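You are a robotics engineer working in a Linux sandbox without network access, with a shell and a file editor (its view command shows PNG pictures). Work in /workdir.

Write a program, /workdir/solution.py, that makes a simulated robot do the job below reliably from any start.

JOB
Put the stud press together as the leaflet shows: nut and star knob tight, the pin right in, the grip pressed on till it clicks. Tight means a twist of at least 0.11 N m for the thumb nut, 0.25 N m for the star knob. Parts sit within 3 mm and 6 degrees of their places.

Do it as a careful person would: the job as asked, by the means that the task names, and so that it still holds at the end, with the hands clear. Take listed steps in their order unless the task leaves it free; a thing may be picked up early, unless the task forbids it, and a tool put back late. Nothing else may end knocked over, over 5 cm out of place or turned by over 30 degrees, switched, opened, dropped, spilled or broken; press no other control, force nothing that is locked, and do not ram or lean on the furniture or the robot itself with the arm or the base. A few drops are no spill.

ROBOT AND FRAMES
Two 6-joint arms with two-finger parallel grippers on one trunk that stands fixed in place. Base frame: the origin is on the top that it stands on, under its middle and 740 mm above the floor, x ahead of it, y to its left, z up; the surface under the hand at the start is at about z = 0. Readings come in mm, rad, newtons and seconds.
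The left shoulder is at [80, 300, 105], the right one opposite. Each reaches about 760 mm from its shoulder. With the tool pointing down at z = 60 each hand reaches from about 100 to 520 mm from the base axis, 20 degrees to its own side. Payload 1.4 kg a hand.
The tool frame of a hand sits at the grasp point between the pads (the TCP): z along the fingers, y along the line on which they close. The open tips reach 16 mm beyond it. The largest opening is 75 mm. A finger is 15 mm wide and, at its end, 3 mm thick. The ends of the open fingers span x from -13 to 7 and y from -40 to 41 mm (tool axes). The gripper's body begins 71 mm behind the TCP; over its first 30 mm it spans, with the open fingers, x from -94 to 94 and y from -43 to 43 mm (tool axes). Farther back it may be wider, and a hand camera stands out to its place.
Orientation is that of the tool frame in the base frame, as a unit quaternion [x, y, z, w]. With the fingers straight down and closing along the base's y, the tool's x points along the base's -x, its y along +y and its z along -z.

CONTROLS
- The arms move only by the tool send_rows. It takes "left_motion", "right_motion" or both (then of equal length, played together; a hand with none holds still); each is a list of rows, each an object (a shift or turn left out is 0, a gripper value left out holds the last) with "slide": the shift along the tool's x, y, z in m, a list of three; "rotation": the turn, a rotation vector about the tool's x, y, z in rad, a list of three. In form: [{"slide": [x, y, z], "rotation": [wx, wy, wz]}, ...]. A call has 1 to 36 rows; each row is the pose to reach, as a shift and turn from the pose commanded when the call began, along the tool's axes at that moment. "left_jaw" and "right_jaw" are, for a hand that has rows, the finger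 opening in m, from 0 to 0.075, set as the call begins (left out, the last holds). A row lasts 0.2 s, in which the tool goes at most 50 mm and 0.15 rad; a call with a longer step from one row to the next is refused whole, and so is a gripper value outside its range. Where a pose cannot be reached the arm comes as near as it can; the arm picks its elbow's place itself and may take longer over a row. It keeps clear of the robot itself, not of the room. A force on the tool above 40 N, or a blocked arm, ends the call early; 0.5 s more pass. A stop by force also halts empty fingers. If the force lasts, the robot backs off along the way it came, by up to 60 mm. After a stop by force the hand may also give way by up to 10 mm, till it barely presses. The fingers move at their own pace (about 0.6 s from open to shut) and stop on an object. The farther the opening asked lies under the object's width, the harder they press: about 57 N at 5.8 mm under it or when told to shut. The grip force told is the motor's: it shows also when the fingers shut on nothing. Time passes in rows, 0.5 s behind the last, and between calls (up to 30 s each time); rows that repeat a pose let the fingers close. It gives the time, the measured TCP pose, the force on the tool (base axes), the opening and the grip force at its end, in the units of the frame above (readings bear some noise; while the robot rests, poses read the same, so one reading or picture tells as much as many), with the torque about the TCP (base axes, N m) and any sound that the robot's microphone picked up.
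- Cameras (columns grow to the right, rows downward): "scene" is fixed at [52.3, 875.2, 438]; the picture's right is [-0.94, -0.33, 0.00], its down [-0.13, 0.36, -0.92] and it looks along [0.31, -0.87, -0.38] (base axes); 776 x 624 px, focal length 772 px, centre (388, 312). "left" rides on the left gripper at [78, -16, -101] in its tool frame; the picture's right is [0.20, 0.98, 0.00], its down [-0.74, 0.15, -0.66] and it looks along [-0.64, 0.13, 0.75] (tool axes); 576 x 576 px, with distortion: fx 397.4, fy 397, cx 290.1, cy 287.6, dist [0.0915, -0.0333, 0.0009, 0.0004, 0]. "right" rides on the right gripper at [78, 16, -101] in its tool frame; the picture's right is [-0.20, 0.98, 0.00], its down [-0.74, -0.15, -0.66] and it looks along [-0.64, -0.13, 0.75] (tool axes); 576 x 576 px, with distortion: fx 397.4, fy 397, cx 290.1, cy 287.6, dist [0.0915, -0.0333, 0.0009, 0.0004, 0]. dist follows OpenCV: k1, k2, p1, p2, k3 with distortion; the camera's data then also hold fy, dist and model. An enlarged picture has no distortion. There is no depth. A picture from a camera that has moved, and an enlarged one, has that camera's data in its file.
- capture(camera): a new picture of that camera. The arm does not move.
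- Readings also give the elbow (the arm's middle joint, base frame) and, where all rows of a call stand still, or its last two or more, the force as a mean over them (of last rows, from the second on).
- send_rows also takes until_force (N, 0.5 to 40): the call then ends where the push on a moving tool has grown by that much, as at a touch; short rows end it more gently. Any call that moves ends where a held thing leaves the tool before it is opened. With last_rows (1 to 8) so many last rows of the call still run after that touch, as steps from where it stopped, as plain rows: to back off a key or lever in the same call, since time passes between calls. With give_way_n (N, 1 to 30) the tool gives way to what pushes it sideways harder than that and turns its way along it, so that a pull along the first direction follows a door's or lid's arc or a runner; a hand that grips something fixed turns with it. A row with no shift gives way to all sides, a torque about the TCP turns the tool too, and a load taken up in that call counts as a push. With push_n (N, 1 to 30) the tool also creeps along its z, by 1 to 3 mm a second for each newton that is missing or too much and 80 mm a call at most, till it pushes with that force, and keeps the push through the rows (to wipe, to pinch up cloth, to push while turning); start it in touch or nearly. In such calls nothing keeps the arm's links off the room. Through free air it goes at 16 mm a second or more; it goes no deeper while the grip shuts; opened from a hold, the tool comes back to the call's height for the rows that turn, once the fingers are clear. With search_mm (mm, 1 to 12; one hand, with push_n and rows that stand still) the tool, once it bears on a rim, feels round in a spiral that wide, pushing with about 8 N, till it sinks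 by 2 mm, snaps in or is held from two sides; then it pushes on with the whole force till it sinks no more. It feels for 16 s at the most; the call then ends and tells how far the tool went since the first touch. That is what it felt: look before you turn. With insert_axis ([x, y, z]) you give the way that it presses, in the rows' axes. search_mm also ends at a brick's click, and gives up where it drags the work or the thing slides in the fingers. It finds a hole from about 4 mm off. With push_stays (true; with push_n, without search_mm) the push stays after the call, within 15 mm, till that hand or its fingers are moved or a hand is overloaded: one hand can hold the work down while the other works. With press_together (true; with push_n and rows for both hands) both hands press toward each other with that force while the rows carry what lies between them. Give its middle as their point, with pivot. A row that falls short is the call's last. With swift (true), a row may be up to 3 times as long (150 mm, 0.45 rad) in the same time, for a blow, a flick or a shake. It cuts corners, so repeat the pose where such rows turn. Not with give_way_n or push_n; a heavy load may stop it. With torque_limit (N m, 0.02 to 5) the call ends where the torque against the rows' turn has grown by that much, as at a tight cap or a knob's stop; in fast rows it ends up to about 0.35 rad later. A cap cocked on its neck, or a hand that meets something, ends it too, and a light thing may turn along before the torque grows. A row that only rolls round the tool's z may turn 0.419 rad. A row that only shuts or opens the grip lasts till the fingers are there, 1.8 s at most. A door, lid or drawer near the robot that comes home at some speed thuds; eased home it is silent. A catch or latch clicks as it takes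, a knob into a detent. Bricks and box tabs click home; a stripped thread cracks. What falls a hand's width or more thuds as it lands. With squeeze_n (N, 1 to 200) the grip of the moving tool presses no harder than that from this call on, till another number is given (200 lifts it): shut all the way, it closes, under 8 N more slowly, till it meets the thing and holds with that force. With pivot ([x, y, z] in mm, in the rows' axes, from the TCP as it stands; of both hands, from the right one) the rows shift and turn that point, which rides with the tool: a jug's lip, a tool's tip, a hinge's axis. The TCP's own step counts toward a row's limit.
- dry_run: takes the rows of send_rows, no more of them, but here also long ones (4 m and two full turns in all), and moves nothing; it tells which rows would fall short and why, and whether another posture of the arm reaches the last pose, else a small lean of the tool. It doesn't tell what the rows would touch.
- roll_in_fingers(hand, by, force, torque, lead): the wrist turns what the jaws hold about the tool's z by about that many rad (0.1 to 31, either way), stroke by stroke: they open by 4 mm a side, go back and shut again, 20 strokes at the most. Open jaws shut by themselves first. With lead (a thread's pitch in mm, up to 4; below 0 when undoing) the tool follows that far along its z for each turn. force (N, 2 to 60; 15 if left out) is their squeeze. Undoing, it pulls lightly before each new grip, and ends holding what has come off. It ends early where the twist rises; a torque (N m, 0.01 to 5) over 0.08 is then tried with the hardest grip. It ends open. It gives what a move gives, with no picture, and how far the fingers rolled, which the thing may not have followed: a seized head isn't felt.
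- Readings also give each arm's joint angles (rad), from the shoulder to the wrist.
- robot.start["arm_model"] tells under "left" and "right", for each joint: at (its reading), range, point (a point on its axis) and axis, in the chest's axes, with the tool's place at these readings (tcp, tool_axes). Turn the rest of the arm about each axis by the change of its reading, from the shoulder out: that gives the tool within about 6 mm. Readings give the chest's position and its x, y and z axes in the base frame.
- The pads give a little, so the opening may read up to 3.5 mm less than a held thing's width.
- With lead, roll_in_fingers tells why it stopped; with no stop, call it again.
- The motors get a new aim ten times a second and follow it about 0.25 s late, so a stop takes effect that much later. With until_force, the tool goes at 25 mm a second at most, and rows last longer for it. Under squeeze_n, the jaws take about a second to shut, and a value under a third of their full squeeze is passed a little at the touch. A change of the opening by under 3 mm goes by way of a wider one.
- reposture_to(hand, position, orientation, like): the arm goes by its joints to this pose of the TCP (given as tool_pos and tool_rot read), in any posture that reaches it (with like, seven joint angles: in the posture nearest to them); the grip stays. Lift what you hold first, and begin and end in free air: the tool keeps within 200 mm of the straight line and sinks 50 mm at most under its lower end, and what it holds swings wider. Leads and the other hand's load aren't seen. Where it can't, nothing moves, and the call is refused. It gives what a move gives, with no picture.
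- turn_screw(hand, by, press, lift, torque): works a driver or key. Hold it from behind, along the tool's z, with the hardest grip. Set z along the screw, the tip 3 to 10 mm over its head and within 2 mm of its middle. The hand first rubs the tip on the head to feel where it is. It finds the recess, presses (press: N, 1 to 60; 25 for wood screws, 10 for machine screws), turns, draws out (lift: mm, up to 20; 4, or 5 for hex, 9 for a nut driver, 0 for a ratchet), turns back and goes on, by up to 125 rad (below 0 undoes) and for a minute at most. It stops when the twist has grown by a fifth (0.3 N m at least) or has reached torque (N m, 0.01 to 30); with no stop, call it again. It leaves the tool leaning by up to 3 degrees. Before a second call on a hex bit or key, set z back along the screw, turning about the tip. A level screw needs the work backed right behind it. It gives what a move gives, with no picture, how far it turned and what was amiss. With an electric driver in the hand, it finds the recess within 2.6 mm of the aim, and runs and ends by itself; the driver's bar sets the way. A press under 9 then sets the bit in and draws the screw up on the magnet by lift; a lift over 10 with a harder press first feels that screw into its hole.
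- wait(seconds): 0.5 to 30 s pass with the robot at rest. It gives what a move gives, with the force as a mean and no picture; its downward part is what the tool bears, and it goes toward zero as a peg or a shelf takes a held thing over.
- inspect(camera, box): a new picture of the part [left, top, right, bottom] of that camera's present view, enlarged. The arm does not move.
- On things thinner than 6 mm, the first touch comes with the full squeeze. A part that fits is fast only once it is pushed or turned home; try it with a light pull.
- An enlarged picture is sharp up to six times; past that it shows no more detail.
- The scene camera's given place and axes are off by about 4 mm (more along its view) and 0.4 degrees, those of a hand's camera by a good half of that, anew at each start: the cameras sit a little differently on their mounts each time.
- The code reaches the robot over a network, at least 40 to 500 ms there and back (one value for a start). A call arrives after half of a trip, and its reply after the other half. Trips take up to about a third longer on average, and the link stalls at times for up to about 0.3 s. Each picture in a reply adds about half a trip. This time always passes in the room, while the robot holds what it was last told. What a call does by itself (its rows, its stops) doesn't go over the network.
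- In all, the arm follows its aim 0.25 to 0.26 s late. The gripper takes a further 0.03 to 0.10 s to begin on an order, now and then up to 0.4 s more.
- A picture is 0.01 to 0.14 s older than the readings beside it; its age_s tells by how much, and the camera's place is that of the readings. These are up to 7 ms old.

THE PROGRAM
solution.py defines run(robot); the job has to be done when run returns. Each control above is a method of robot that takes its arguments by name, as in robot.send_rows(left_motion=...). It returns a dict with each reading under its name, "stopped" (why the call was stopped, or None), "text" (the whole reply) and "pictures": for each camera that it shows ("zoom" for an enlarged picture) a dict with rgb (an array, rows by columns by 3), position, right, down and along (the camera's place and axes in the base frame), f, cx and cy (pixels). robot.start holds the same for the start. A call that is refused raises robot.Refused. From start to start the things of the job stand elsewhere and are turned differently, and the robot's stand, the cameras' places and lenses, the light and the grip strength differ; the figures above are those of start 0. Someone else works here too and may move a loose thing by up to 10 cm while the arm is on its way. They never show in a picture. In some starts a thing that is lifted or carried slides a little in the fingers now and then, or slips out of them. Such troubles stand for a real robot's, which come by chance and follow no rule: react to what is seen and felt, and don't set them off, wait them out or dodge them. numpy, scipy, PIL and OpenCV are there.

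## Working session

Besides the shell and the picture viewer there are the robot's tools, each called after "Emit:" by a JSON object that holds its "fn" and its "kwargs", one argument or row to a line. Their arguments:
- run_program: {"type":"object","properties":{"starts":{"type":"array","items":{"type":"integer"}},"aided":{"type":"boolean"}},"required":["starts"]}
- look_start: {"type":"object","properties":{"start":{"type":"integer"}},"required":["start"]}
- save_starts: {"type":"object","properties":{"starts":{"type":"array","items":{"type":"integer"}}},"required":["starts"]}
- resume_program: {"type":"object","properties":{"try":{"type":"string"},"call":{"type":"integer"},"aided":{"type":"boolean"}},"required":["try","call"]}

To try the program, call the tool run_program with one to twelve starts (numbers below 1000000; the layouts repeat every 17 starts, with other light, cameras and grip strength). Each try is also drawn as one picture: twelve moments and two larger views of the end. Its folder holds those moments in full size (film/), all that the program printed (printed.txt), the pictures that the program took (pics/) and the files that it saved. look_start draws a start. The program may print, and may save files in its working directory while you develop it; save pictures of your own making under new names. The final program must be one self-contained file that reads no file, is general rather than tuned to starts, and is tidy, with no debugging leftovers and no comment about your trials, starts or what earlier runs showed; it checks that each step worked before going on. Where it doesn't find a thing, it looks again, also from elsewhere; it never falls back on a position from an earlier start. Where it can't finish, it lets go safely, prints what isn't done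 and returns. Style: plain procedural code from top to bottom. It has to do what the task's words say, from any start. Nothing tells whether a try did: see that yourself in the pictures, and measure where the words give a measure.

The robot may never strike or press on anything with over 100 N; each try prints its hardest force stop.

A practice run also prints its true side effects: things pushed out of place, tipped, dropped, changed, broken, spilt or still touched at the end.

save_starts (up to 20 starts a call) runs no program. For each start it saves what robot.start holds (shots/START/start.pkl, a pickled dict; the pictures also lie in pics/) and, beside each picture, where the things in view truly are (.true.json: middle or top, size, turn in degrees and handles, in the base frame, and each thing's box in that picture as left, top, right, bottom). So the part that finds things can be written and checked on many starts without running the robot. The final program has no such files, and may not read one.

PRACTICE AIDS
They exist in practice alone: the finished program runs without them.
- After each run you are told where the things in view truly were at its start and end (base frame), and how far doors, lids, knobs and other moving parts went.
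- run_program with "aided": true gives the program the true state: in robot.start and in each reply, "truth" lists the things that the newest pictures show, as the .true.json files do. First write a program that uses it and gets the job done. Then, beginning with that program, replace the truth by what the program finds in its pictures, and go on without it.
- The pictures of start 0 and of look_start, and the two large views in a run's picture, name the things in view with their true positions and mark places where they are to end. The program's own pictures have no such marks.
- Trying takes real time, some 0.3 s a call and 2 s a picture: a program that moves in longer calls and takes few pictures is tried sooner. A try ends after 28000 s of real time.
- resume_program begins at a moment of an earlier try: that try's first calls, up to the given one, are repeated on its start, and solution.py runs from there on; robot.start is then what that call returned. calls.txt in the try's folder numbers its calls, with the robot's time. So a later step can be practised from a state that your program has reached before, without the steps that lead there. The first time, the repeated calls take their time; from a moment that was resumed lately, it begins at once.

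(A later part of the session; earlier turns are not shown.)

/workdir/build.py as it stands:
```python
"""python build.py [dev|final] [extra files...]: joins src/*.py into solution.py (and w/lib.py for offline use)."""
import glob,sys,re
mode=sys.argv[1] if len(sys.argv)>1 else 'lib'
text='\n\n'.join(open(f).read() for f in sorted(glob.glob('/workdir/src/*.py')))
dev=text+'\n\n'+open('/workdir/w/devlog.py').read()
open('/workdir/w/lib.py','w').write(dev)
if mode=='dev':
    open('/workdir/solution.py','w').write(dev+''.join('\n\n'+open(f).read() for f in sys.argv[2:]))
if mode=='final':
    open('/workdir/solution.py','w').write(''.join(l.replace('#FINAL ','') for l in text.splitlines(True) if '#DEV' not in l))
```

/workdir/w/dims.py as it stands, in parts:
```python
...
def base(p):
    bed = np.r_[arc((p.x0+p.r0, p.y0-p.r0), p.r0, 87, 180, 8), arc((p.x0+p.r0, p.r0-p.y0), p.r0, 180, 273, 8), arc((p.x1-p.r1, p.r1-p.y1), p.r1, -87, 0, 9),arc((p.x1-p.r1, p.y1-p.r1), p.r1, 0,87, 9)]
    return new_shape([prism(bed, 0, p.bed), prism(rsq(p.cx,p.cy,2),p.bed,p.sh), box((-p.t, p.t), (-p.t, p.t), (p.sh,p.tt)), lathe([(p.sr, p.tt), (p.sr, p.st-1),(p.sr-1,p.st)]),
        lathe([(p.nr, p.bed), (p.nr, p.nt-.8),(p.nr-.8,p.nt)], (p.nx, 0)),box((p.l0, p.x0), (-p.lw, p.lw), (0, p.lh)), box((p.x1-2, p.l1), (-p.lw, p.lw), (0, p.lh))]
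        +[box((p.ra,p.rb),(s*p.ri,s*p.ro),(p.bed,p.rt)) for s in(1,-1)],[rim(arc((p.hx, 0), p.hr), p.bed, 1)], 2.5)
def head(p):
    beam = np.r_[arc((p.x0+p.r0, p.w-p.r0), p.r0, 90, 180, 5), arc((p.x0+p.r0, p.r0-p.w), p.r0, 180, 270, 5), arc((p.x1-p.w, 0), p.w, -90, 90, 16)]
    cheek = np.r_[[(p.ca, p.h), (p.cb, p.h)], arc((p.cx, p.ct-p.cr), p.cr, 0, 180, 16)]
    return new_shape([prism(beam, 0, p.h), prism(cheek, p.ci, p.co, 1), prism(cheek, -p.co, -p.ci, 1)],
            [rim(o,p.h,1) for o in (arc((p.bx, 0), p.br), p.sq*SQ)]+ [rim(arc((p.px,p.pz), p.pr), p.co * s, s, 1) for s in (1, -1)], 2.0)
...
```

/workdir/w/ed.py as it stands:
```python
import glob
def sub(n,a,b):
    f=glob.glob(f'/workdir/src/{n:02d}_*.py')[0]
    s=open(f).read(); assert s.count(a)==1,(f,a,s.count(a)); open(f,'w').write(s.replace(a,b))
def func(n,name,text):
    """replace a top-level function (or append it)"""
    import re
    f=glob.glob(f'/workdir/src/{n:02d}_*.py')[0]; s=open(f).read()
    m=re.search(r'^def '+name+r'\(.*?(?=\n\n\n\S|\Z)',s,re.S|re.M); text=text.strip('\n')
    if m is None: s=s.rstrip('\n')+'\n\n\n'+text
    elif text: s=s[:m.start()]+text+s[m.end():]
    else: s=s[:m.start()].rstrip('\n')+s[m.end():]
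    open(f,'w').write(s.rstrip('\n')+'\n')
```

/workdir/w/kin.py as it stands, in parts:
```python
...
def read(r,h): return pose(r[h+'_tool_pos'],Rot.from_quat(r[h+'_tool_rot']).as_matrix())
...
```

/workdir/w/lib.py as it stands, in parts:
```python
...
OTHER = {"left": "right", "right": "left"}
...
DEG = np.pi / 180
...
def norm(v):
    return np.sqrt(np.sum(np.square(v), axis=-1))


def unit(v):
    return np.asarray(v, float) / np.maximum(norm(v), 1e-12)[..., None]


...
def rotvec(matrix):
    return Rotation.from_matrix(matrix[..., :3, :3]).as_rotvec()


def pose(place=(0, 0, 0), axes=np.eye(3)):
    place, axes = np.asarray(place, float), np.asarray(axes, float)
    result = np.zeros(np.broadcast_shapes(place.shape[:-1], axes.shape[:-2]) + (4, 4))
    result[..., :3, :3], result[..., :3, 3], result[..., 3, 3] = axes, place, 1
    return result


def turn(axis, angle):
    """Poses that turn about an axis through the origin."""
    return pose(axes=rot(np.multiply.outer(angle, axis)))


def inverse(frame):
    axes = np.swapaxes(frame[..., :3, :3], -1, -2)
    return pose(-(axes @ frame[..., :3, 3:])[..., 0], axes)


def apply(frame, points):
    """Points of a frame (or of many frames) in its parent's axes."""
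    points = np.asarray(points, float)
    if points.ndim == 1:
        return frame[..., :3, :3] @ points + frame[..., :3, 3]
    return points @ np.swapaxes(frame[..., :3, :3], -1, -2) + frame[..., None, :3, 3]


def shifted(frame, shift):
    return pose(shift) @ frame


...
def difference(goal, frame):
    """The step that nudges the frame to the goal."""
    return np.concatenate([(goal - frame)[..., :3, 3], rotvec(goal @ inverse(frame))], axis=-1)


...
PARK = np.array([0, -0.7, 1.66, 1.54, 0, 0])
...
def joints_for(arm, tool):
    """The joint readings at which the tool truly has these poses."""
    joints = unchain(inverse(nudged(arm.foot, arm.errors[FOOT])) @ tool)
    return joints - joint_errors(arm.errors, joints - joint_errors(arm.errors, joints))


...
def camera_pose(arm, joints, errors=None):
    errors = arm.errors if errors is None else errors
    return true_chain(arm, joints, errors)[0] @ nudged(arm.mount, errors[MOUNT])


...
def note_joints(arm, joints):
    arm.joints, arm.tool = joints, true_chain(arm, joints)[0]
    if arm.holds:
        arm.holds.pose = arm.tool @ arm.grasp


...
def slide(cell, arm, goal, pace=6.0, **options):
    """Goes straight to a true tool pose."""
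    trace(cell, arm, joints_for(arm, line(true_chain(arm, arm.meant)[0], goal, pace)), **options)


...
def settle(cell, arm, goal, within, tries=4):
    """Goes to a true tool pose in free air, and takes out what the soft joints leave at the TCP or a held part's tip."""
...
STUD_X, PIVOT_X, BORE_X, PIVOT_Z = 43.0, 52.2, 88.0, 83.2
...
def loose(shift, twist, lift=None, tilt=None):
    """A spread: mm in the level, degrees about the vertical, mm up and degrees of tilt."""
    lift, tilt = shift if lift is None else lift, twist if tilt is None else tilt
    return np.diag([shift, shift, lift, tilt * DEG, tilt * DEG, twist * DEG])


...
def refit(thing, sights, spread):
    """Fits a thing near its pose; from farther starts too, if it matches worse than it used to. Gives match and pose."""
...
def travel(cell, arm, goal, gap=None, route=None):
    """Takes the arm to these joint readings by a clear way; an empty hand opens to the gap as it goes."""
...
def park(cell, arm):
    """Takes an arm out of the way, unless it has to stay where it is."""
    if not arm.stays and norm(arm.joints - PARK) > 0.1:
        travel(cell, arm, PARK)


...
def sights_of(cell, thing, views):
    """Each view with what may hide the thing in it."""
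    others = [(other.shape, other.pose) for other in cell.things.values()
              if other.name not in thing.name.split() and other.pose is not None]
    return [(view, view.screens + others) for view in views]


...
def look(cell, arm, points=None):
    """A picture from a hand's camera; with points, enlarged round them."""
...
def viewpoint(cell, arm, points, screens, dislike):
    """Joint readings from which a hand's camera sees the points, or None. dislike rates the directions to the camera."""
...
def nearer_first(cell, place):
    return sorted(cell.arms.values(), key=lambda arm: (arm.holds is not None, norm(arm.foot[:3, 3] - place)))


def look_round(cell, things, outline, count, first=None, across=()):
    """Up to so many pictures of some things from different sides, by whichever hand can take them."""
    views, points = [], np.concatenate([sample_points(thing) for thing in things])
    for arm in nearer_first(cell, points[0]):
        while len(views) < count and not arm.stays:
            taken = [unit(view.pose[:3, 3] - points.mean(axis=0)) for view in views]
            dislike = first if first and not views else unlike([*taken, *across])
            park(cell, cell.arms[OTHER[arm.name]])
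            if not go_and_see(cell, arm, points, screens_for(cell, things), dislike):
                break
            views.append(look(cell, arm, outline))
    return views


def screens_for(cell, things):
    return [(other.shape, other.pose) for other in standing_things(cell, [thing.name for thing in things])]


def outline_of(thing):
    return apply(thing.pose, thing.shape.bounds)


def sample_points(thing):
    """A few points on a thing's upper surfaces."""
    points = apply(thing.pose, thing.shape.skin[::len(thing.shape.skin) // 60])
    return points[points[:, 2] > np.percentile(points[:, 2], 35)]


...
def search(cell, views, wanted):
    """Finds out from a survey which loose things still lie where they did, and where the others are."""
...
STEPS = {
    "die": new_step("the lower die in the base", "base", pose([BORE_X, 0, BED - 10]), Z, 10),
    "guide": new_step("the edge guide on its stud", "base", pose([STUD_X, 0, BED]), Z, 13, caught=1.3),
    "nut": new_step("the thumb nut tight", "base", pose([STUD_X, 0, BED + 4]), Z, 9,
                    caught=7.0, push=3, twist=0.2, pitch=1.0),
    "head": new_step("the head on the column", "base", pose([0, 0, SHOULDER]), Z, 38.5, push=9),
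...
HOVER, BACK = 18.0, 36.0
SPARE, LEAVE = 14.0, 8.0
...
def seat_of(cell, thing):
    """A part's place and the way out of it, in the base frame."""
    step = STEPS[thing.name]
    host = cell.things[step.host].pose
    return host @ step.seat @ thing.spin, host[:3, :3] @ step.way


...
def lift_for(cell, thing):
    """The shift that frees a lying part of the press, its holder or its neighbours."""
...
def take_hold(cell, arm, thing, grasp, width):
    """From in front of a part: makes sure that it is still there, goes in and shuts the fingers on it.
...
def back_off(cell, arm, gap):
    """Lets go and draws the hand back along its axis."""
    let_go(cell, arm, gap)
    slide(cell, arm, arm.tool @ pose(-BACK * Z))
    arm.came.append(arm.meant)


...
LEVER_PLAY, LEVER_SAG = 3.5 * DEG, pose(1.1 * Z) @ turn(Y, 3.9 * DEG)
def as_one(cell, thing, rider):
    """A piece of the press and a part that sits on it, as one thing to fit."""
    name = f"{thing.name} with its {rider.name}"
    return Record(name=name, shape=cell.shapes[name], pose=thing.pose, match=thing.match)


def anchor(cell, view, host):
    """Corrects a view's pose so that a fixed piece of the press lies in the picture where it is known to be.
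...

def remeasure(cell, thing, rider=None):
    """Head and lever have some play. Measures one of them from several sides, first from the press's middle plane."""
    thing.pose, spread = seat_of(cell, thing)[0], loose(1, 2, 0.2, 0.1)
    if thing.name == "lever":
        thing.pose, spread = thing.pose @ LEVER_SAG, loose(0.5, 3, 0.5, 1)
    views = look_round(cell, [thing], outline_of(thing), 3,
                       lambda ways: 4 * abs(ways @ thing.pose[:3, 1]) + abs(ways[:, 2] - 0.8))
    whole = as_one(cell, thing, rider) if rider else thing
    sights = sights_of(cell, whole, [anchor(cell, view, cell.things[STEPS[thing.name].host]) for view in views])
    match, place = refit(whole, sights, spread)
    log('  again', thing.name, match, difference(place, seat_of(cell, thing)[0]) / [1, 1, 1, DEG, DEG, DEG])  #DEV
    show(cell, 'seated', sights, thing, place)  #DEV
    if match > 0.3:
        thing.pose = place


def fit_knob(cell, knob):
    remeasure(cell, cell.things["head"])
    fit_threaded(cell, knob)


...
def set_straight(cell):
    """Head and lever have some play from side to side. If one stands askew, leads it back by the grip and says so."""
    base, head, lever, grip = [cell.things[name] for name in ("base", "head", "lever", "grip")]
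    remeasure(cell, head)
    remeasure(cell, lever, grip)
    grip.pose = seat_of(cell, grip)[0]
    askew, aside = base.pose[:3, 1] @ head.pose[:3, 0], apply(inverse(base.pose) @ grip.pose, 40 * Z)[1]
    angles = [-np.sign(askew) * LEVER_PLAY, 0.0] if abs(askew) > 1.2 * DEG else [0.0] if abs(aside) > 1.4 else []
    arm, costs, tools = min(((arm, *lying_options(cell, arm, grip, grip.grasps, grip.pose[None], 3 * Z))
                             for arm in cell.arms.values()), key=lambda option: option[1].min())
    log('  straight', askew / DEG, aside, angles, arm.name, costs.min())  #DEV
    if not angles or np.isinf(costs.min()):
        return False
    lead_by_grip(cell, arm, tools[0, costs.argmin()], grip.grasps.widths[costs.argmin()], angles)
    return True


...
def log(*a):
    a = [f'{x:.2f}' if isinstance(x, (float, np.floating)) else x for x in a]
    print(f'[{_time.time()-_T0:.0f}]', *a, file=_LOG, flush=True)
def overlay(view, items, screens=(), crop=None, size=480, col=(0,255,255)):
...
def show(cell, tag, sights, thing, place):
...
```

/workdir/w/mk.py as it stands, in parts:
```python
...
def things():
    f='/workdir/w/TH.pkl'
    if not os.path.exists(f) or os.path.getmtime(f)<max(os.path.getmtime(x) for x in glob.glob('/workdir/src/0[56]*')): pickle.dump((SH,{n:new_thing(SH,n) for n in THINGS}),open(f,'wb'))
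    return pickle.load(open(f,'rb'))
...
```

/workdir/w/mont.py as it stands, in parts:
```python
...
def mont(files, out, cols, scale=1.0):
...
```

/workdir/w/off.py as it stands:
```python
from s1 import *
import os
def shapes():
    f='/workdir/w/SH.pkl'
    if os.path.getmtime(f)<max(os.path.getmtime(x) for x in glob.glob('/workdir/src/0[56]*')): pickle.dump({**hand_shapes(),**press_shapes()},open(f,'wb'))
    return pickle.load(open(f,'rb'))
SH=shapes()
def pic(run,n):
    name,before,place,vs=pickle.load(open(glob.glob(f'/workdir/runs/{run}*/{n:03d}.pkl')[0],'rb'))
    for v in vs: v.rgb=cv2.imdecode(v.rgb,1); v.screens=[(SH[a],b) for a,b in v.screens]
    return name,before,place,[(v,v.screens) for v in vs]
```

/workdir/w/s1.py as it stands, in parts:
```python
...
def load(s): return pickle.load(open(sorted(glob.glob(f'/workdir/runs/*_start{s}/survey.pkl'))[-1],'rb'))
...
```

```bash
cd /workdir && python3 - <<'E'
import glob,re,collections
import numpy as np
allm=collections.defaultdict(list)
for f in sorted(glob.glob('runs/02[2-9]_*/log.txt')+glob.glob('runs/03*/log.txt')):
    L=open(f).read().split('\n')
    prev=None
    for i,l in enumerate(L):
        m=re.search(r'  grasp (\w+) (\d) match ([\d.]+) \[([^\]]*)\] gap ([\d.]+)',l)
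        if m:
            d=np.array(m.group(4).split(),float); mm=float(m.group(3))
            allm[m.group(1),m.group(2)].append(mm)
            if mm<0.42 or np.linalg.norm(d[:3])>9:
                print(f.split('/')[1],L[i+1].split()[-1],m.group(1),m.group(2),mm,d.round(1),m.group(5))
for k in sorted(allm): print(k,len(allm[k]),np.percentile(allm[k],[0,2,10,50]).round(2))
E
grep -h "slipped" runs/02[2-9]_*/log.txt runs/03*/log.txt | sed 's/.*TROUBLE//' | sort | uniq -c; ls -d runs/02[2-9]_* runs/03* | wc -l
```

```text
026_start77 4 die 1 0.0 [0. 0. 0. 0. 0. 0.] 18.40
026_start77 65 ram 1 0.77 [ 7.7 -0.4 -6.2  0.1  6.5 -0. ] 21.80
026_start77 66 ram 2 0.74 [-6.7 -1.8  6.   0.8 -5.8 -0.9] 21.80
026_start78 4 die 1 0.0 [ 0.  0. -0.  0. -0.  0.] 18.20
027_start91 4 die 1 0.0 [ 0.  0.  0. -0.  0. -0.] 18.40
028_start99 2 lever 1 0.4 [-7.  -0.2 -1.9 -0.  -7.6 -0. ] 18.90
030_start99 2 lever 1 0.28 [ 0.8  0.   0.5  0.  -0.7  0. ] 18.80
031_start104 4 die 1 0.0 [-0.  0. -0.  0. -0.  0.] 18.60
031_start107 4 die 1 0.0 [ 0.  0. -0.  0.  0. -0.] 18.40
031_start111 4 die 1 0.0 [ 0.  0.  0.  0. -0.  0.] 18.50
031_start111 74 ram 1 0.79 [ 8.6  0.2  7.6 -0.1 -0.5  0.1] 21.80
032_start116 91 pin 2 0.69 [-6.1  0.5  9.5  0.1 -1.3 -0.1] 13.70
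032_start116 92 pin 2 0.87 [ 4.9 -2.6 -9.   0.2  1.9 -0.1] 13.70
032_start119 36 head 1 0.26 [-1.9  0.1  3.6  0.  -0.9  0.1] 24.80
('die', '1') 50 [0.  0.  0.  0.9]
('die', '2') 191 [0.64 0.7  0.77 0.87]
('grip', '1') 49 [0.67 0.69 0.7  0.79]
('grip', '2') 196 [0.53 0.58 0.63 0.71]
('guide', '1') 62 [0.79 0.83 0.86 0.91]
('guide', '2') 255 [0.59 0.61 0.7  0.82]
('head', '1') 89 [0.26 0.69 0.73 0.78]
('head', '2') 191 [0.57 0.6  0.65 0.73]
('knob', '1') 48 [0.59 0.61 0.67 0.7 ]
('knob', '2') 200 [0.5  0.54 0.56 0.64]
('lever', '1') 146 [0.28 0.57 0.69 0.79]
('lever', '2') 692 [0.42 0.61 0.72 0.81]
('nut', '1') 72 [0.82 0.83 0.85 0.89]
('nut', '2') 208 [0.63 0.7  0.79 0.85]
('pin', '1') 59 [0.56 0.63 0.81 0.87]
('pin', '2') 214 [0.65 0.69 0.73 0.86]
('ram', '1') 54 [0.46 0.51 0.71 0.81]
('ram', '2') 191 [0.52 0.66 0.73 0.79]
('spring', '1') 62 [0.74 0.75 0.82 0.94]
('spring', '2') 191 [0.64 0.67 0.71 0.78]
      1  the head slipped out of the fingers
      2  the head slipped out of the fingers 
      1  the nut slipped out of the fingers 
      2  the pin slipped out of the fingers
      2  the pin slipped out of the fingers 
      1  the spring slipped out of the fingers
53
```

```bash
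cd /workdir/w && python3 - <<'E'
from ed import *
func(12,'measure_grasp','''
def measure_grasp(cell, arm, views):
    """Finds how the part lies in the fingers; it may have swung between the pads, or slid down. Gives how far it went."""
    thing, axes, expected = arm.holds, arm.tool[:3, :3], arm.holds.pose
    sights = sights_of(cell, thing, views)
    shifts, swings = ([2, 1, 2], [0.3, 4, 0.3]) if len(views) > 1 else ([1, 0.1, 1], [0.05, 3, 0.05])
    swings = axes * swings * DEG
    spread = np.block([[axes * shifts, np.cross(swings.T, (expected - arm.tool)[:3, 3]).T], [np.zeros((3, 3)), swings]])
    match, place = refit(thing, sights, spread)
    down = unit(axes @ ([0, 0, 0.01] - axes[2] * [1, 0, 1]))
    for far in np.arange(7, 45, 7) if 0 < match < 0.45 else []:
        thing.pose = shifted(expected, far * down)
        farther = refit(thing, sights, spread)
        if farther[0] > max(match, 0.55):
            match, place = farther
    log('  grasp', thing.name, len(views), 'match', match, difference(inverse(arm.tool) @ place, arm.grasp) / [1, 1, 1, DEG, DEG, DEG], 'gap', arm.gap)  #DEV
    thing.pose = expected; show(cell, 'grasp', sights, thing, place)  #DEV
    thing.pose = place if match > 0.25 else expected
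    arm.grasp = inverse(arm.tool) @ thing.pose
    return norm(apply(thing.pose @ inverse(expected), arm.tool[:3, 3]) - arm.tool[:3, 3])
''')
func(12,'pick_up','''
def pick_up(cell, arm, thing, tool, width):
    """Lifts a lying part. If it slides far in the fingers meanwhile, it is put back."""
    lift = lift_for(cell, thing)
    park(cell, cell.arms[OTHER[arm.name]])
    travel(cell, arm, joints_for(arm, tool @ pose(-BACK * Z)), width + SPARE)
    thing.checked, thing.handled = False, True
    place = take_hold(cell, arm, thing, inverse(tool) @ thing.pose, width)
    goal = shifted(arm.tool, lift)
    slide(cell, arm, goal, 3.0)
    arm.came.append(arm.meant)
    settle(cell, arm, goal, 3.0)
    if measure_grasp(cell, arm, [look(cell, arm, outline_of(thing))]) > 14:
        lay, hangs = [apply(each, thing.shape.corners)[:, 2].min() for each in (place, thing.pose)]
        slide(cell, arm, shifted(goal, min(lay - hangs, 0) * Z), 1.5)
        back_off(cell, arm, width + SPARE)
''')
E
cd .. && python3 build.py lib && cd w && grep -n "def hand_pieces" -A8 lib.py && cat > sl.py <<'E'
from off import *
import lib
lib.log=lambda *a:print('   ',*[np.round(x,2) if not isinstance(x,str) else x for x in a]); lib.show=lambda *a:None
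ims=[]
for run,n in [('032_start119',36),('028_start99',2),('030_start99',2),('031_start111',74),('026_start77',65),('032_start119',39)]:
    name,before,place,sights=pic(run,n)
    tool=[p for s,p in sights[0][1] if s is SH['palm']][0]
    t=Record(name=name,shape=SH[name],pose=before,match=0.7)
    arm=Record(holds=t,tool=tool,grasp=inverse(tool)@before,gap=0)
    cell=Record(things={})
    t0=time.time(); print(run,n,measure_grasp(cell,arm,[v for v,_ in sights]),time.time()-t0, 'low',apply(t.pose,t.shape.corners)[:,2].min())
    ims.append(overlay(sights[0][0],[(t.shape,t.pose)],sights[0][1],size=500))
mont(ims,'m.png',3)
E
python3 sl.py
```

```text
1019:def hand_pieces(cell, arm, tool, gap):
1020-    """The hand as (shape, pose): its two fingers, its body and its camera."""
1021-    half = np.multiply.outer(gap, Y / 2)
1022-    return [(cell.shapes["finger"], tool @ pose(half)), (cell.shapes["thumb"], tool @ pose(-half)),
1023-            (cell.shapes["palm"], tool), (cell.shapes["camera"], tool @ arm.mount)]
1024-
1025-
1026-def arm_balls(cell, arm, joints, gap, load=None):
1027-    """Balls that cover the forearm, the wrist, the hand and its load, (shape, grasp), for each row of joints."""
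      grasp head 1 match 0.69 [20.87  0.02 30.28 -0.13  1.97 -0.09] gap 0
032_start119 36 38.24350022003473 3.4036781787872314 low -0.30624688740336126
      grasp lever 1 match 0.64 [-3.46 -0.37  3.63 -0.13 -4.77 -0.08] gap 0
028_start99 2 6.848771176744104 4.9828832149505615 low 18.556033346641456
      grasp lever 1 match 0.29 [ 0.55  0.01  0.87  0.01 -0.73  0.01] gap 0
030_start99 2 1.8124327092546553 6.336498260498047 low 19.736685163065317
      grasp ram 1 match 0.79 [ 8.56  0.15  7.55 -0.06 -0.53  0.06] gap 0
031_start111 74 11.568377769481017 0.2526991367340088 low 42.80032696108985
      grasp ram 1 match 0.77 [ 7.74 -0.36 -6.24  0.06  6.47 -0.05] gap 0
026_start77 65 1.725747675791787 0.2512376308441162 low 50.277617810350264
      grasp head 1 match 0.71 [-1.05  0.17  2.11 -0.05 -0.4   0.1 ] gap 0
032_start119 39 1.7925915127282996 0.09526252746582031 low 29.829708172329077
```

View /workdir/w/m.png

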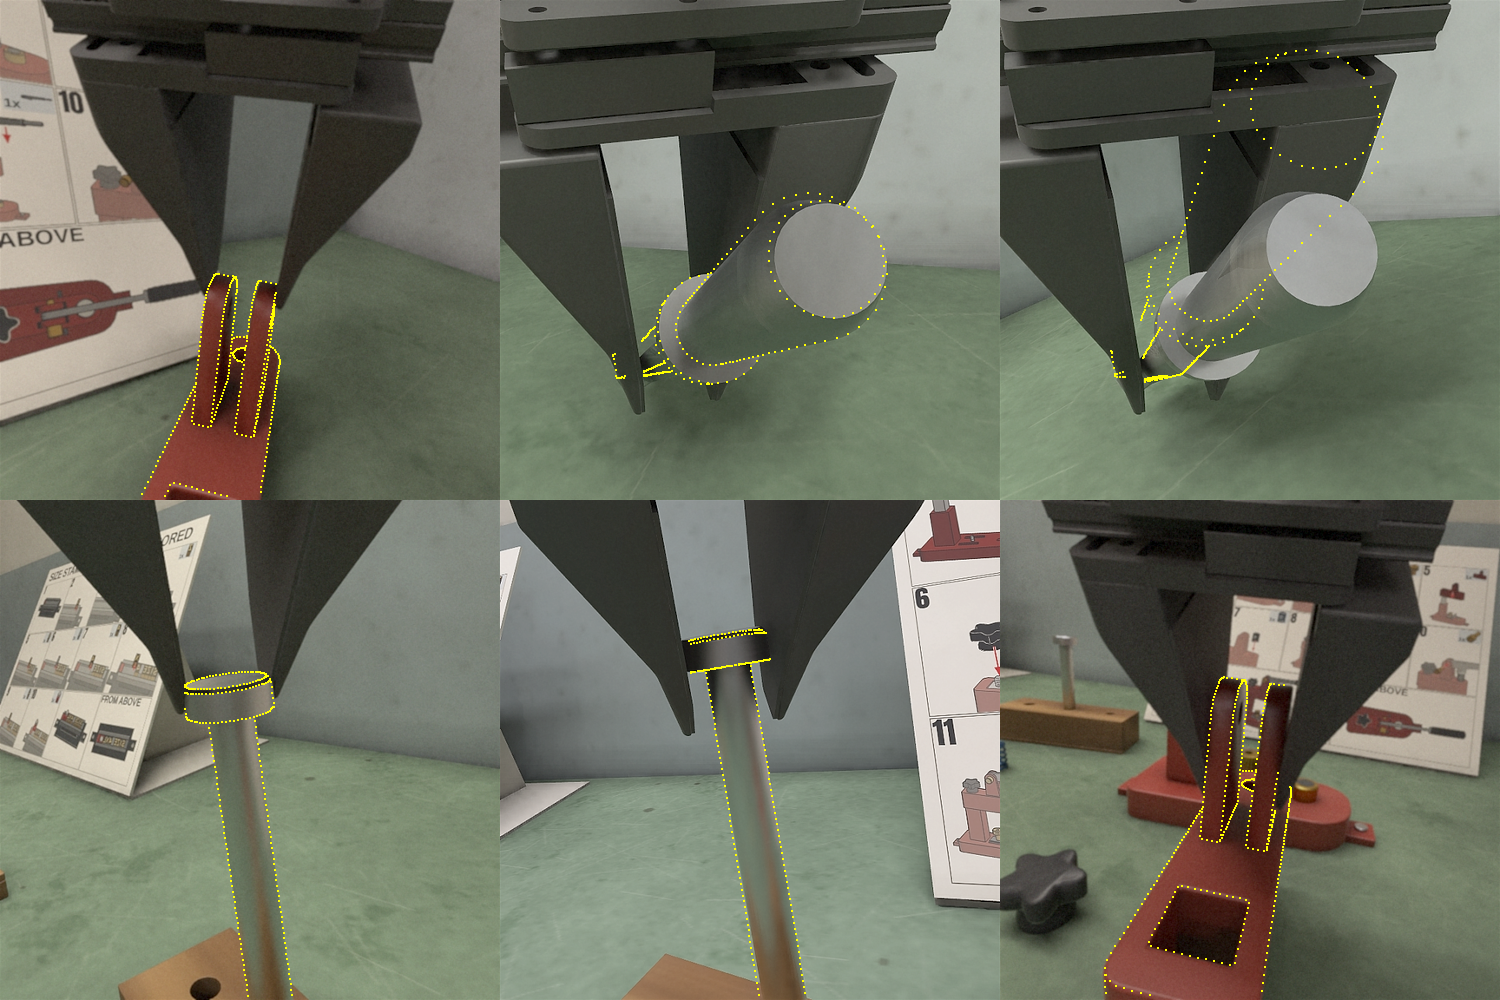

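```bash
cd /workdir/w && python3 - <<'E'
from ed import *
sub(12,'''    for far in np.arange(7, 45, 7) if 0 < match < 0.45 else []:
        thing.pose = shifted(expected, far * down)
        farther = refit(thing, sights, spread)
        if farther[0] > max(match, 0.55):
            match, place = farther
''','''    for far in (2.5, 5, 8, 12, 17, 23, 30, 37, 44) if 0 < match < 0.45 else ():
        thing.pose = shifted(expected, far * down)
        farther = refit(thing, sights, spread)
        if farther[0] > max(match, 0.55):
            match, place = farther
''')
sub(12,'''    if measure_grasp(cell, arm, [look(cell, arm, outline_of(thing))]) > 14:
        lay, hangs = [apply(each, thing.shape.corners)[:, 2].min() for each in (place, thing.pose)]
        slide(cell, arm, shifted(goal, min(lay - hangs, 0) * Z), 1.5)
''','''    moved = measure_grasp(cell, arm, [look(cell, arm, outline_of(thing))])
    lay, hangs = [apply(each, thing.shape.corners)[:, 2].min() for each in (place, thing.pose)]
    if moved > 14 and hangs < lay + 20:
        slide(cell, arm, shifted(goal, min(lay - hangs, 0) * Z), 1.5)
''')
E
cd .. && python3 build.py lib && cd w && python3 sl.py; cd ..; grep -n "TROUBLE the head does not" -B22 -A8 runs/032_start113/log.txt | cut -c1-150
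```

```text
      grasp head 1 match 0.69 [20.84  0.03 30.38 -0.13  1.92 -0.09] gap 0
032_start119 36 38.27627600214928 9.894270896911621 low -0.2907957560591571
      grasp lever 1 match 0.65 [-4.2  -0.36  3.02 -0.15 -5.16 -0.09] gap 0
028_start99 2 6.4846304798394305 1.314655065536499 low 19.45293349161382
      grasp lever 1 match 0.52 [-4.26 -0.17  1.07 -0.02 -5.46 -0.01] gap 0
030_start99 2 4.751706887222098 1.1618423461914062 low 22.397309292069117
      grasp ram 1 match 0.79 [ 8.56  0.15  7.55 -0.06 -0.53  0.06] gap 0
031_start111 74 11.568377769481017 0.4657135009765625 low 42.80032696108985
      grasp ram 1 match 0.77 [ 7.74 -0.36 -6.24  0.06  6.47 -0.05] gap 0
026_start77 65 1.725747675791787 0.4639134407043457 low 50.277617810350264
      grasp head 1 match 0.71 [-1.05  0.17  2.11 -0.05 -0.4   0.1 ] gap 0
032_start119 39 1.7925915127282996 0.24830102920532227 low 29.829708172329077
221-[808]       pic 32
222-[808]    line [-2.02  2.08  5.06  1.75 -0.43  0.03]
223-[813]    anchor right 0.00 0.00 [0. 0. 0.]
224-[813]    anchor left 0.70 242.49 [-0.35  0.77  3.64]
225-[814]   grasp head 2 match 0.65 [-0.13  0.42 -0.26 -0.07 -1.43  0.13] gap 24.80
226-[814]       pic 33
227-[814]    line [ 0.74  0.34 -0.21 -1.21 -0.22 -0.02]
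228-[820]    anchor right 0.00 0.00 [0. 0. 0.]
229-[820]    anchor left 0.70 245.34 [-0.39  0.4   3.44]
230-[820]   grasp head 2 match 0.71 [-0.48 -0.57  0.34  0.39 -0.61 -0.6 ] gap 24.80
231-[820]       pic 34
232-[820]    line [ 0.24 -0.34  0.33 -0.42  0.6  -0.16]
233-[823]    feed 0 33.80 [ 1.23  0.1  33.8   0.16 -0.37 -0.18] [ 2.06  0.34 -3.53]
234-[824]    feed 0 25.23 [ 0.97  0.27 25.23  0.11 -0.33 -0.25] [ 1.94  0.51 -3.68]
235-[826]    feed 0 18.13 [ 0.71  0.61 18.13  0.21 -0.59 -0.26] [ 1.43 -0.22 -3.63]
236-[828]    feed 0 10.57 [ 0.64  0.5  10.57  0.11 -0.54 -0.07] [ 1.4  -0.04 -3.27]
237-[829]    feed 0 3.63 [ 0.69  0.59  3.63  0.21 -0.59 -0.19] [ 1.64  0.34 -3.84]
238-[831]    feed 0 -1.44 [ 0.88  0.48 -1.44  0.14 -0.51 -0.22] [ 1.64  0.26 -3.41]
239-[836]    anchor right 0.70 109.27 [-3.56  0.3   0.47]
240-[837]    anchor left 0.55 119.10 [-0.22  1.2   3.02]
241-[838]   seated head match 0.55 [-3.87  5.02  1.35] [ 5.03 -0.28 -3.85 -1.09 -0.25 -0.76]
242-[838]       pic 35
243:[838] TROUBLE the head does not sit right 
244-[839] SNAP before head call 401 t 987.80 cpu 78.68
245-[849]  close head 2 match 0.66 0.00 [-4.39  1.15  5.02  2.29  0.57  0.81] [343.02  -3.54 105.93]
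246-[850]       pic 36
247-[851] SNAP before knob call 407 t 1005.40 cpu 82.62
248-[863]    anchor right 0.78 504.74 [1.17 1.13 0.33]
249-[863]    anchor right 0.65 532.07 [ 1.3   0.1  -0.48]
250-[863]    anchor right 0.60 170.14 [1.11 0.02 1.06]
251-[864]   again head 0.71 [-0.07  0.58  1.07  1.03  0.05 -0.31]
```

```bash
cd /workdir/w && python3 - <<'E'
from off import *
np.set_printoptions(precision=2,suppress=True,linewidth=200)
for r in sorted(glob.glob('/workdir/runs/032_*')):
    f=sorted(glob.glob(r+'/snap_*.pkl'),key=lambda f:int(f.split('_')[-1][:-4]))[-1]
    cell=pickle.load(open(f,'rb'))[1]
    b=cell.things['base'].pose
    print(r[-8:],b[:3,3],rotvec(b@turn(Z,np.pi/2))/DEG)
E
grep -n "again" -A1 ../runs/032_start115/log.txt | tail -5; ./J 1 1728 032_start115:$(grep "again" -A1 ../runs/032_start115/log.txt | grep pic | tail -2 | awk '{print $NF}' | paste -sd,) || true; cat J
```

```text
start113 [342.61  -4.49  -0.23] [-0.05 -0.13  0.4 ]
start114 [344.76 -62.6    0.31] [-0.05  0.07 -0.42]
start115 [248.64  -6.55   1.53] [-0.02 -0.1   0.76]
start116 [344.99  -6.17   0.76] [-0.08  0.12  0.64]
start117 [347.5   -9.42   0.45] [-0.04 -0.03  0.  ]
start118 [346.43  88.99   1.17] [-0.15  0.01  0.08]
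start119 [334.96 135.34   0.02] [-0.08  0.14 -0.33]
start122 [298.27 -59.58   0.61] [-0.06  0.04  0.08]
755:[2819]   again head 0.66 [ 0.06  0.71  1.36 -0.06 -0.11 -0.53]
756-[2819]       pic 121
--
760:[2832]   again lever 0.70 [ 0.81  1.52  1.01  4.14 -2.6   0.44]
761-[2832]       pic 122
#!/usr/bin/env python3
"""J cols size run:n[,n..] ... : montage of pictures of several runs (n may be a glob part like close_nut = last such)"""
import cv2,numpy as np,sys,glob
cols,s=int(sys.argv[1]),int(sys.argv[2]); t=[]
for a in sys.argv[3:]:
    run,ns=a.split(':')
    for n in ns.split(','):
        f=sorted(glob.glob(f'/workdir/runs/{run}/'+(f'{int(n):03d}_*.jpg' if n.isdigit() else f'*{n}*.jpg')))[-1]; im=cv2.imread(f)
        for x in range(0,im.shape[1],576):
            p=cv2.resize(im[:,x:x+576],(s,s),interpolation=cv2.INTER_AREA); cv2.putText(p,run[-2:]+' '+f.split('/')[-1][:-4],(2,14),0,.5,(255,255,0),2); t.append(p)
cols=min(cols,len(t))
while len(t)%cols: t.append(t[0]*0)
cv2.imwrite('/workdir/w/m.png',np.vstack([np.hstack(t[i:i+cols]) for i in range(0,len(t),cols)]))
```

```bash
cd /workdir && w/J 3 576 032_start115:122
```

```text
(no output)
```

View /workdir/w/m.png

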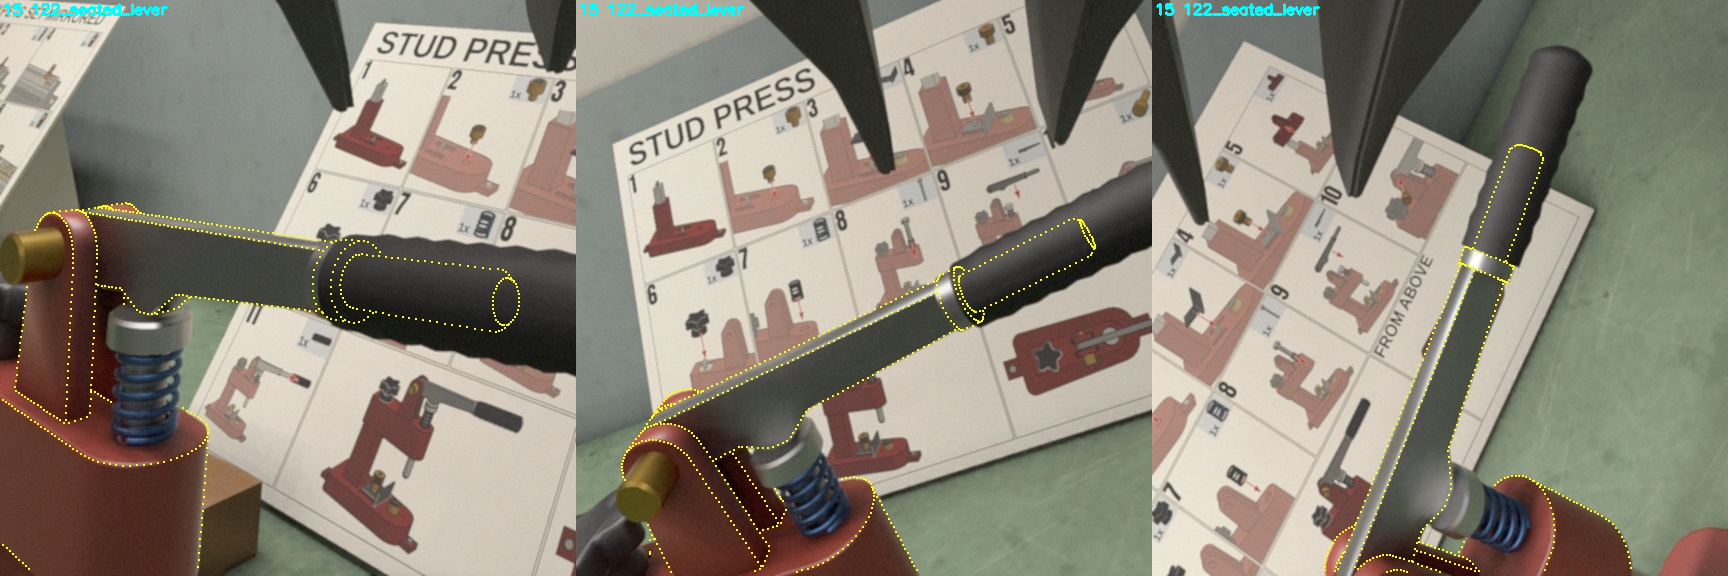

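```bash
cd /workdir/w && cat > vp.py <<'E'
from off import *
np.set_printoptions(precision=2,suppress=True,linewidth=200)
for r in sorted(glob.glob('/workdir/runs/03[12]_*'))[int(sys.argv[1])::2]:
    f=sorted(glob.glob(r+'/snap_*.pkl'),key=lambda f:int(f.split('_')[-1][:-4]))[-1]
    cell=pickle.load(open(f,'rb'))[1]
    for arm in cell.arms.values(): note_joints(arm,PARK); arm.gap=4
    out=''
    for name in ('head','lever'):
        th=cell.things[name]; pts=sample_points(th)
        out+=' | '+name
        for arm in nearer_first(cell,pts[0]):
            j=viewpoint(cell,arm,pts,screens_for(cell,[th]),lambda ways: 4 * abs(ways @ th.pose[:3, 1]) + abs(ways[:, 2] - 0.8))
            if j is None: out+=' %s none'%arm.name; continue
            w=(camera_pose(arm,j)[:3,3]-pts.mean(0))@cell.things['base'].pose[:3,:3]
            out+=' %s %s %d'%(arm.name[0],unit(w),norm(w))
    print(r[-8:],cell.things['base'].pose[:2,3].round(-1),out,flush=True)
E
(python3 vp.py 0 > lg0.txt 2>&1 & python3 vp.py 1 > lg1.txt 2>&1; wait); sort lg0.txt lg1.txt
```

```text
start101 [350.  90.]  | head l [-0.68 -0.01  0.73] 300 r [ 0.74 -0.    0.67] 318 | lever r [ 0.68 -0.05  0.73] 260 l [-0.73 -0.04  0.68] 351
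start103 [350. 140.]  | head l [-0.59 -0.04  0.81] 276 r [0.75 0.   0.66] 326 | lever r [ 0.67 -0.04  0.74] 268 l [-0.69 -0.06  0.72] 275
start104 [340.  40.]  | head l [-0.7   0.01  0.71] 310 r [ 0.46 -0.02  0.89] 306 | lever r [ 0.67 -0.1   0.74] 254 l [-0.72  0.02  0.69] 359
start106 [290.  90.]  | head l [-0.67 -0.01  0.75] 318 r [0.75 0.01 0.66] 319 | lever r [ 0.67 -0.1   0.74] 259 l [-0.59  0.02  0.8 ] 270
start107 [340.  40.]  | head l [-0.71 -0.02  0.71] 312 r [ 0.32 -0.04  0.95] 320 | lever r [ 0.77 -0.02  0.63] 260 l [-0.64 -0.09  0.76] 324
start109 [340. -10.]  | head r [ 0.66 -0.04  0.75] 265 l [-0.71  0.02  0.7 ] 328 | lever r [ 0.6  -0.21  0.77] 297 l [-0.69  0.05  0.72] 354
start111 [350. -10.]  | head r [0.31 0.06 0.95] 298 l [-0.75 -0.    0.66] 376 | lever r [ 0.36 -0.28  0.89] 268 l [-0.57 -0.17  0.81] 338
start112 [290. -10.]  | head r [0.31 0.04 0.95] 298 l [-0.75  0.    0.66] 253 | lever r [ 0.09 -0.35  0.93] 268 l [-0.73  0.01  0.68] 317
start113 [340.  -0.]  | head r [0.71 0.01 0.71] 239 l [-0.61  0.01  0.79] 265 | lever r [ 0.39 -0.17  0.91] 242 l [-0.79  0.06  0.61] 343
start114 [340. -60.]  | head r [0.7  0.01 0.72] 240 l [-0.61  0.    0.79] 299 | lever r [ 0.35 -0.34  0.87] 255 l [-0.85  0.01  0.52] 356
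start115 [250. -10.]  | head r [0.65 0.01 0.76] 252 l [-0.65 -0.01  0.76] 295 | lever r [ 0.39 -0.84  0.38] 241 l [-0.75  0.02  0.66] 365
start116 [340. -10.]  | head r [ 0.48 -0.07  0.88] 284 l [-0.65 -0.02  0.76] 296 | lever r [ 0.33 -0.3   0.89] 266 l [-0.59 -0.01  0.81] 304
start117 [350. -10.]  | head r [0.75 0.02 0.66] 347 l [-0.7   0.03  0.71] 315 | lever r [ 0.53 -0.12  0.84] 255 l [-0.78 -0.02  0.63] 289
start118 [350.  90.]  | head l [-0.67 -0.04  0.74] 301 r [ 0.77 -0.01  0.64] 353 | lever r [ 0.69 -0.08  0.72] 241 l [-0.77 -0.04  0.63] 289
start119 [330. 140.]  | head l [-0.66  0.03  0.75] 295 r [0.72 0.   0.69] 308 | lever r [ 0.39 -0.02  0.92] 252 l [-0.7  -0.01  0.71] 269
start122 [300. -60.]  | head r [ 0.27 -0.08  0.96] 278 l [-0.73 -0.01  0.68] 363 | lever r [ 0.53 -0.67  0.52] 254 l [-0.68  0.01  0.74] 258
```

```bash
cd /workdir/w && python3 - <<'E'
from ed import *
sub(10,'''def look_round(cell, things, outline, count, first=None, across=()):
    """Up to so many pictures of some things from different sides, by whichever hand can take them."""
    views, points = [], np.concatenate([sample_points(thing) for thing in things])
    for arm in nearer_first(cell, points[0]):
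''','''def look_round(cell, things, outline, count, first=None, across=(), arms=()):
    """Up to so many pictures of some things from different sides, by these arms or by whichever can take them."""
    views, points = [], np.concatenate([sample_points(thing) for thing in things])
    for arm in arms or nearer_first(cell, points[0]):
''')
func(13,'remeasure','''
def remeasure(cell, thing, rider=None):
    """Head and lever have some play. Each free hand looks at one of them from the press's middle plane and from aside."""
    thing.pose, spread = seat_of(cell, thing)[0], loose(1, 2, 0.2, 0.1)
    if thing.name == "lever":
        thing.pose, spread = thing.pose @ LEVER_SAG, loose(0.5, 3, 0.5, 1)

    def off_plane(ways):
        return 4 * abs(ways @ thing.pose[:3, 1]) + abs(ways[:, 2] - 0.8)

    views = [view for arm in cell.arms.values() if not arm.holds
             for view in look_round(cell, [thing], outline_of(thing), 2, off_plane, arms=[arm])]
    whole = as_one(cell, thing, rider) if rider else thing
    sights = sights_of(cell, whole, [anchor(cell, view, cell.things[STEPS[thing.name].host]) for view in views])
    match, place = refit(whole, sights, spread)
    log('  again', thing.name, match, difference(place, seat_of(cell, thing)[0]) / [1, 1, 1, DEG, DEG, DEG])  #DEV
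    show(cell, 'seated', sights, thing, place)  #DEV
    if match > 0.3:
        thing.pose = place
''')
sub(13,'''    askew, aside = base.pose[:3, 1] @ head.pose[:3, 0], apply(inverse(base.pose) @ grip.pose, 40 * Z)[1]
    angles = [-np.sign(askew) * LEVER_PLAY, 0.0] if abs(askew) > 1.2 * DEG else [0.0] if abs(aside) > 1.4 else []
''','''    bore, end = apply(inverse(base.pose), np.array([apply(head.pose, BORE_X * X), apply(grip.pose, 40 * Z)]))[:, 1]
    angles = [-np.sign(bore) * LEVER_PLAY, 0.0] if abs(bore) > 1.9 else [0.0] if abs(end) > 1.4 else []
''')
sub(13,"log('  straight', askew / DEG, aside, angles","log('  straight', bore, end, angles")
E
cd .. && python3 build.py lib && cd w && grep -n "measure_grasp\|look_round" mock.py; (Q=0.003 timeout 560 python3 mock.py 80 0.003 5 > mk1.txt 2>&1 & Q=0.003 timeout 560 python3 mock.py 81 0.003 6 > mk0.txt 2>&1; wait); tail -n 12 mk0.txt mk1.txt | cut -c1-200
```

```text
==> mk0.txt <==
MOCK slip in ['send', 'trace', 'swing', 'travel', 'bring_to_press', 'fetch_and_insert']
Trouble: the grip slipped out of the fingers
[108] TROUBLE the grip slipped out of the fingers 
The press is put together.
LAYOUT 81 unfitted [] calls 571 pics 248 t 1944 cpu 152

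==> mk1.txt <==
[106] TROUBLE the right arm fell short: mock force stop 
MOCK slip in ['send', 'trace', 'slide', 'feed_in', 'insert', 'fit_ram']
Trouble: the ram slipped out of the fingers
[137] TROUBLE the ram slipped out of the fingers 
MOCK stop in ['send', 'trace', 'swing', 'travel', 'survey', 'locate']
Trouble: the left arm fell short: mock force stop
[138] TROUBLE the left arm fell short: mock force stop 
MOCK stop in ['send', 'trace', 'swing', 'travel', 'pick_up', 'fetch']
Trouble: the right arm fell short: mock force stop
[222] TROUBLE the right arm fell short: mock force stop 
The press is put together.
LAYOUT 80 unfitted [] calls 706 pics 313 t 2417 cpu 250
```

```bash
cd /workdir && pgrep -fa "mock|lg.py" ; echo "PLAN=['base','die','guide','nut','head']" > w/plan_head.py && python3 build.py dev w/plan_head.py && grep -n "^PLAN" solution.py && grep -n "def resumed" -A16 w/devlog.py
```

```text
2736:PLAN=['base','die','guide','nut','head']
57:def resumed(robot):
58-    S=robot.start
59-    if S['t']<1: return None
60-    rows=[l.split() for l in open('/workdir/w/snaps.txt')]
61-    f=min(rows,key=lambda r:abs(float(r[1])-S['t'])+abs(float(r[2])-sum(S['left_tool_pos'])-sum(S['right_tool_pos'])))
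62-    n,cell=_pickle.load(open(f[0],'rb')); log('RESUMED',f,S['t']); cell.robot=Counted(robot,n)
63-    cell.shapes.update(press_shapes())
64-    for t in cell.things.values(): t.grasps=possible_grasps(cell.shapes,t.name); t.pairs=None; t.shape=cell.shapes[t.name]
65-    take_readings(cell,S)
66-    for a in cell.arms.values(): a.__dict__.setdefault('balked',np.zeros((0,6))); a.booked=[]
67-    for t in cell.things.values():
68-        t.__dict__.setdefault('handled',False); t.failures=0
69-    return cell
70-def record(arm):
71-    if _LOG: open('rec.txt','a').write(' '.join(map(str,[SIDE[arm.name],int(arm.holds is not None),*unchain(inverse(arm.foot)@arm.aim),*arm.motors,*arm.force,*arm.torque]))+'\n')
```

```bash
cd /workdir && grep -c "032_start119" w/snaps.txt; grep "032_start119" w/snaps.txt | grep "snap_381\|1036"; cat build.py
```

```text
40
/workdir/runs/032_start119/snap_381.pkl 1036.2 919.4000000000001
"""python build.py [dev|final] [extra files...]: joins src/*.py into solution.py (and w/lib.py for offline use)."""
import glob,sys,re
mode=sys.argv[1] if len(sys.argv)>1 else 'lib'
text='\n\n'.join(open(f).read() for f in sorted(glob.glob('/workdir/src/*.py')))
dev=text+'\n\n'+open('/workdir/w/devlog.py').read()
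open('/workdir/w/lib.py','w').write(dev)
if mode=='dev':
    open('/workdir/solution.py','w').write(dev+''.join('\n\n'+open(f).read() for f in sys.argv[2:]))
if mode=='final':
    open('/workdir/solution.py','w').write(''.join(l.replace('#FINAL ','') for l in text.splitlines(True) if '#DEV' not in l))
```

Emit:
{"fn": "resume_program", "kwargs": {
  "try": "032_start119",
  "call": 381
}}

```text
start 119: the program ran to its end; ended at 1246 s after 86 calls; force stops 0; side effects: none; picture: runs/033_start119/film.png
truly, at the start (base frame, mm): lower die middle [425.0, 359.0, 37.0], turned -81.0 degrees; edge guide middle [337.0, 425.0, 10.0], turned -94.0 degrees; press head middle [447.0, -68.0, 48.0], turned -49.0 degrees; return spring middle [338.0, 317.0, 13.0], turned -55.0 degrees; press ram middle [432.0, 314.0, 58.0], turned -81.0 degrees; press lever middle [257.0, -181.0, 16.0], turned 9.0 degrees; pivot pin middle [469.0, 104.0, 22.0], turned -27.0 degrees; thumb nut middle [336.0, 230.0, 12.0], turned 84.0 degrees; star knob middle [219.0, 165.0, 13.0], turned 68.0 degrees; lever grip middle [312.0, -162.0, 23.0], turned 9.0 degrees; parts block middle [432.0, 314.0, 18.0], turned -81.0 degrees; lever rest middle [283.0, -167.0, 9.0], turned -81.0 degrees; press leaflet middle [630.0, 71.0, 133.0], turned -91.0 degrees; figure four type middle [375.0, 625.0, 24.0], turned 90.0 degrees; type stick middle [375.0, 625.0, 9.0], turned -90.0 degrees; letter t type middle [375.0, 667.0, 24.0], turned -90.0 degrees
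truly, at the end (base frame, mm): lower die middle [350.0, 52.0, 25.0], turned -113.0 degrees; edge guide middle [349.0, 94.0, 34.0], turned -91.0 degrees; press head middle [350.0, 97.0, 153.0], turned -90.0 degrees; return spring middle [338.0, 317.0, 13.0], turned -55.0 degrees; press ram middle [432.0, 314.0, 58.0], turned -81.0 degrees; press lever middle [257.0, -181.0, 16.0], turned 9.0 degrees; pivot pin middle [469.0, 104.0, 22.0], turned -27.0 degrees; thumb nut middle [350.0, 97.0, 40.0], turned -73.0 degrees; star knob middle [219.0, 165.0, 13.0], turned 68.0 degrees; lever grip middle [312.0, -162.0, 23.0], turned 9.0 degrees; lever rest middle [283.0, -167.0, 9.0], turned -81.0 degrees; parts block middle [432.0, 314.0, 18.0], turned -81.0 degrees; letter s type middle [375.0, 583.0, 24.0], turned -90.0 degrees; figure four type middle [375.0, 625.0, 24.0], turned 90.0 degrees; type stick middle [375.0, 625.0, 9.0], turned -90.0 degrees; letter t type middle [375.0, 667.0, 24.0], turned -90.0 degrees
Not done: the star knob tight, the spring over the bore, the ram through the spring, the lever in its fork, the pin right in, the grip clicked on.
```

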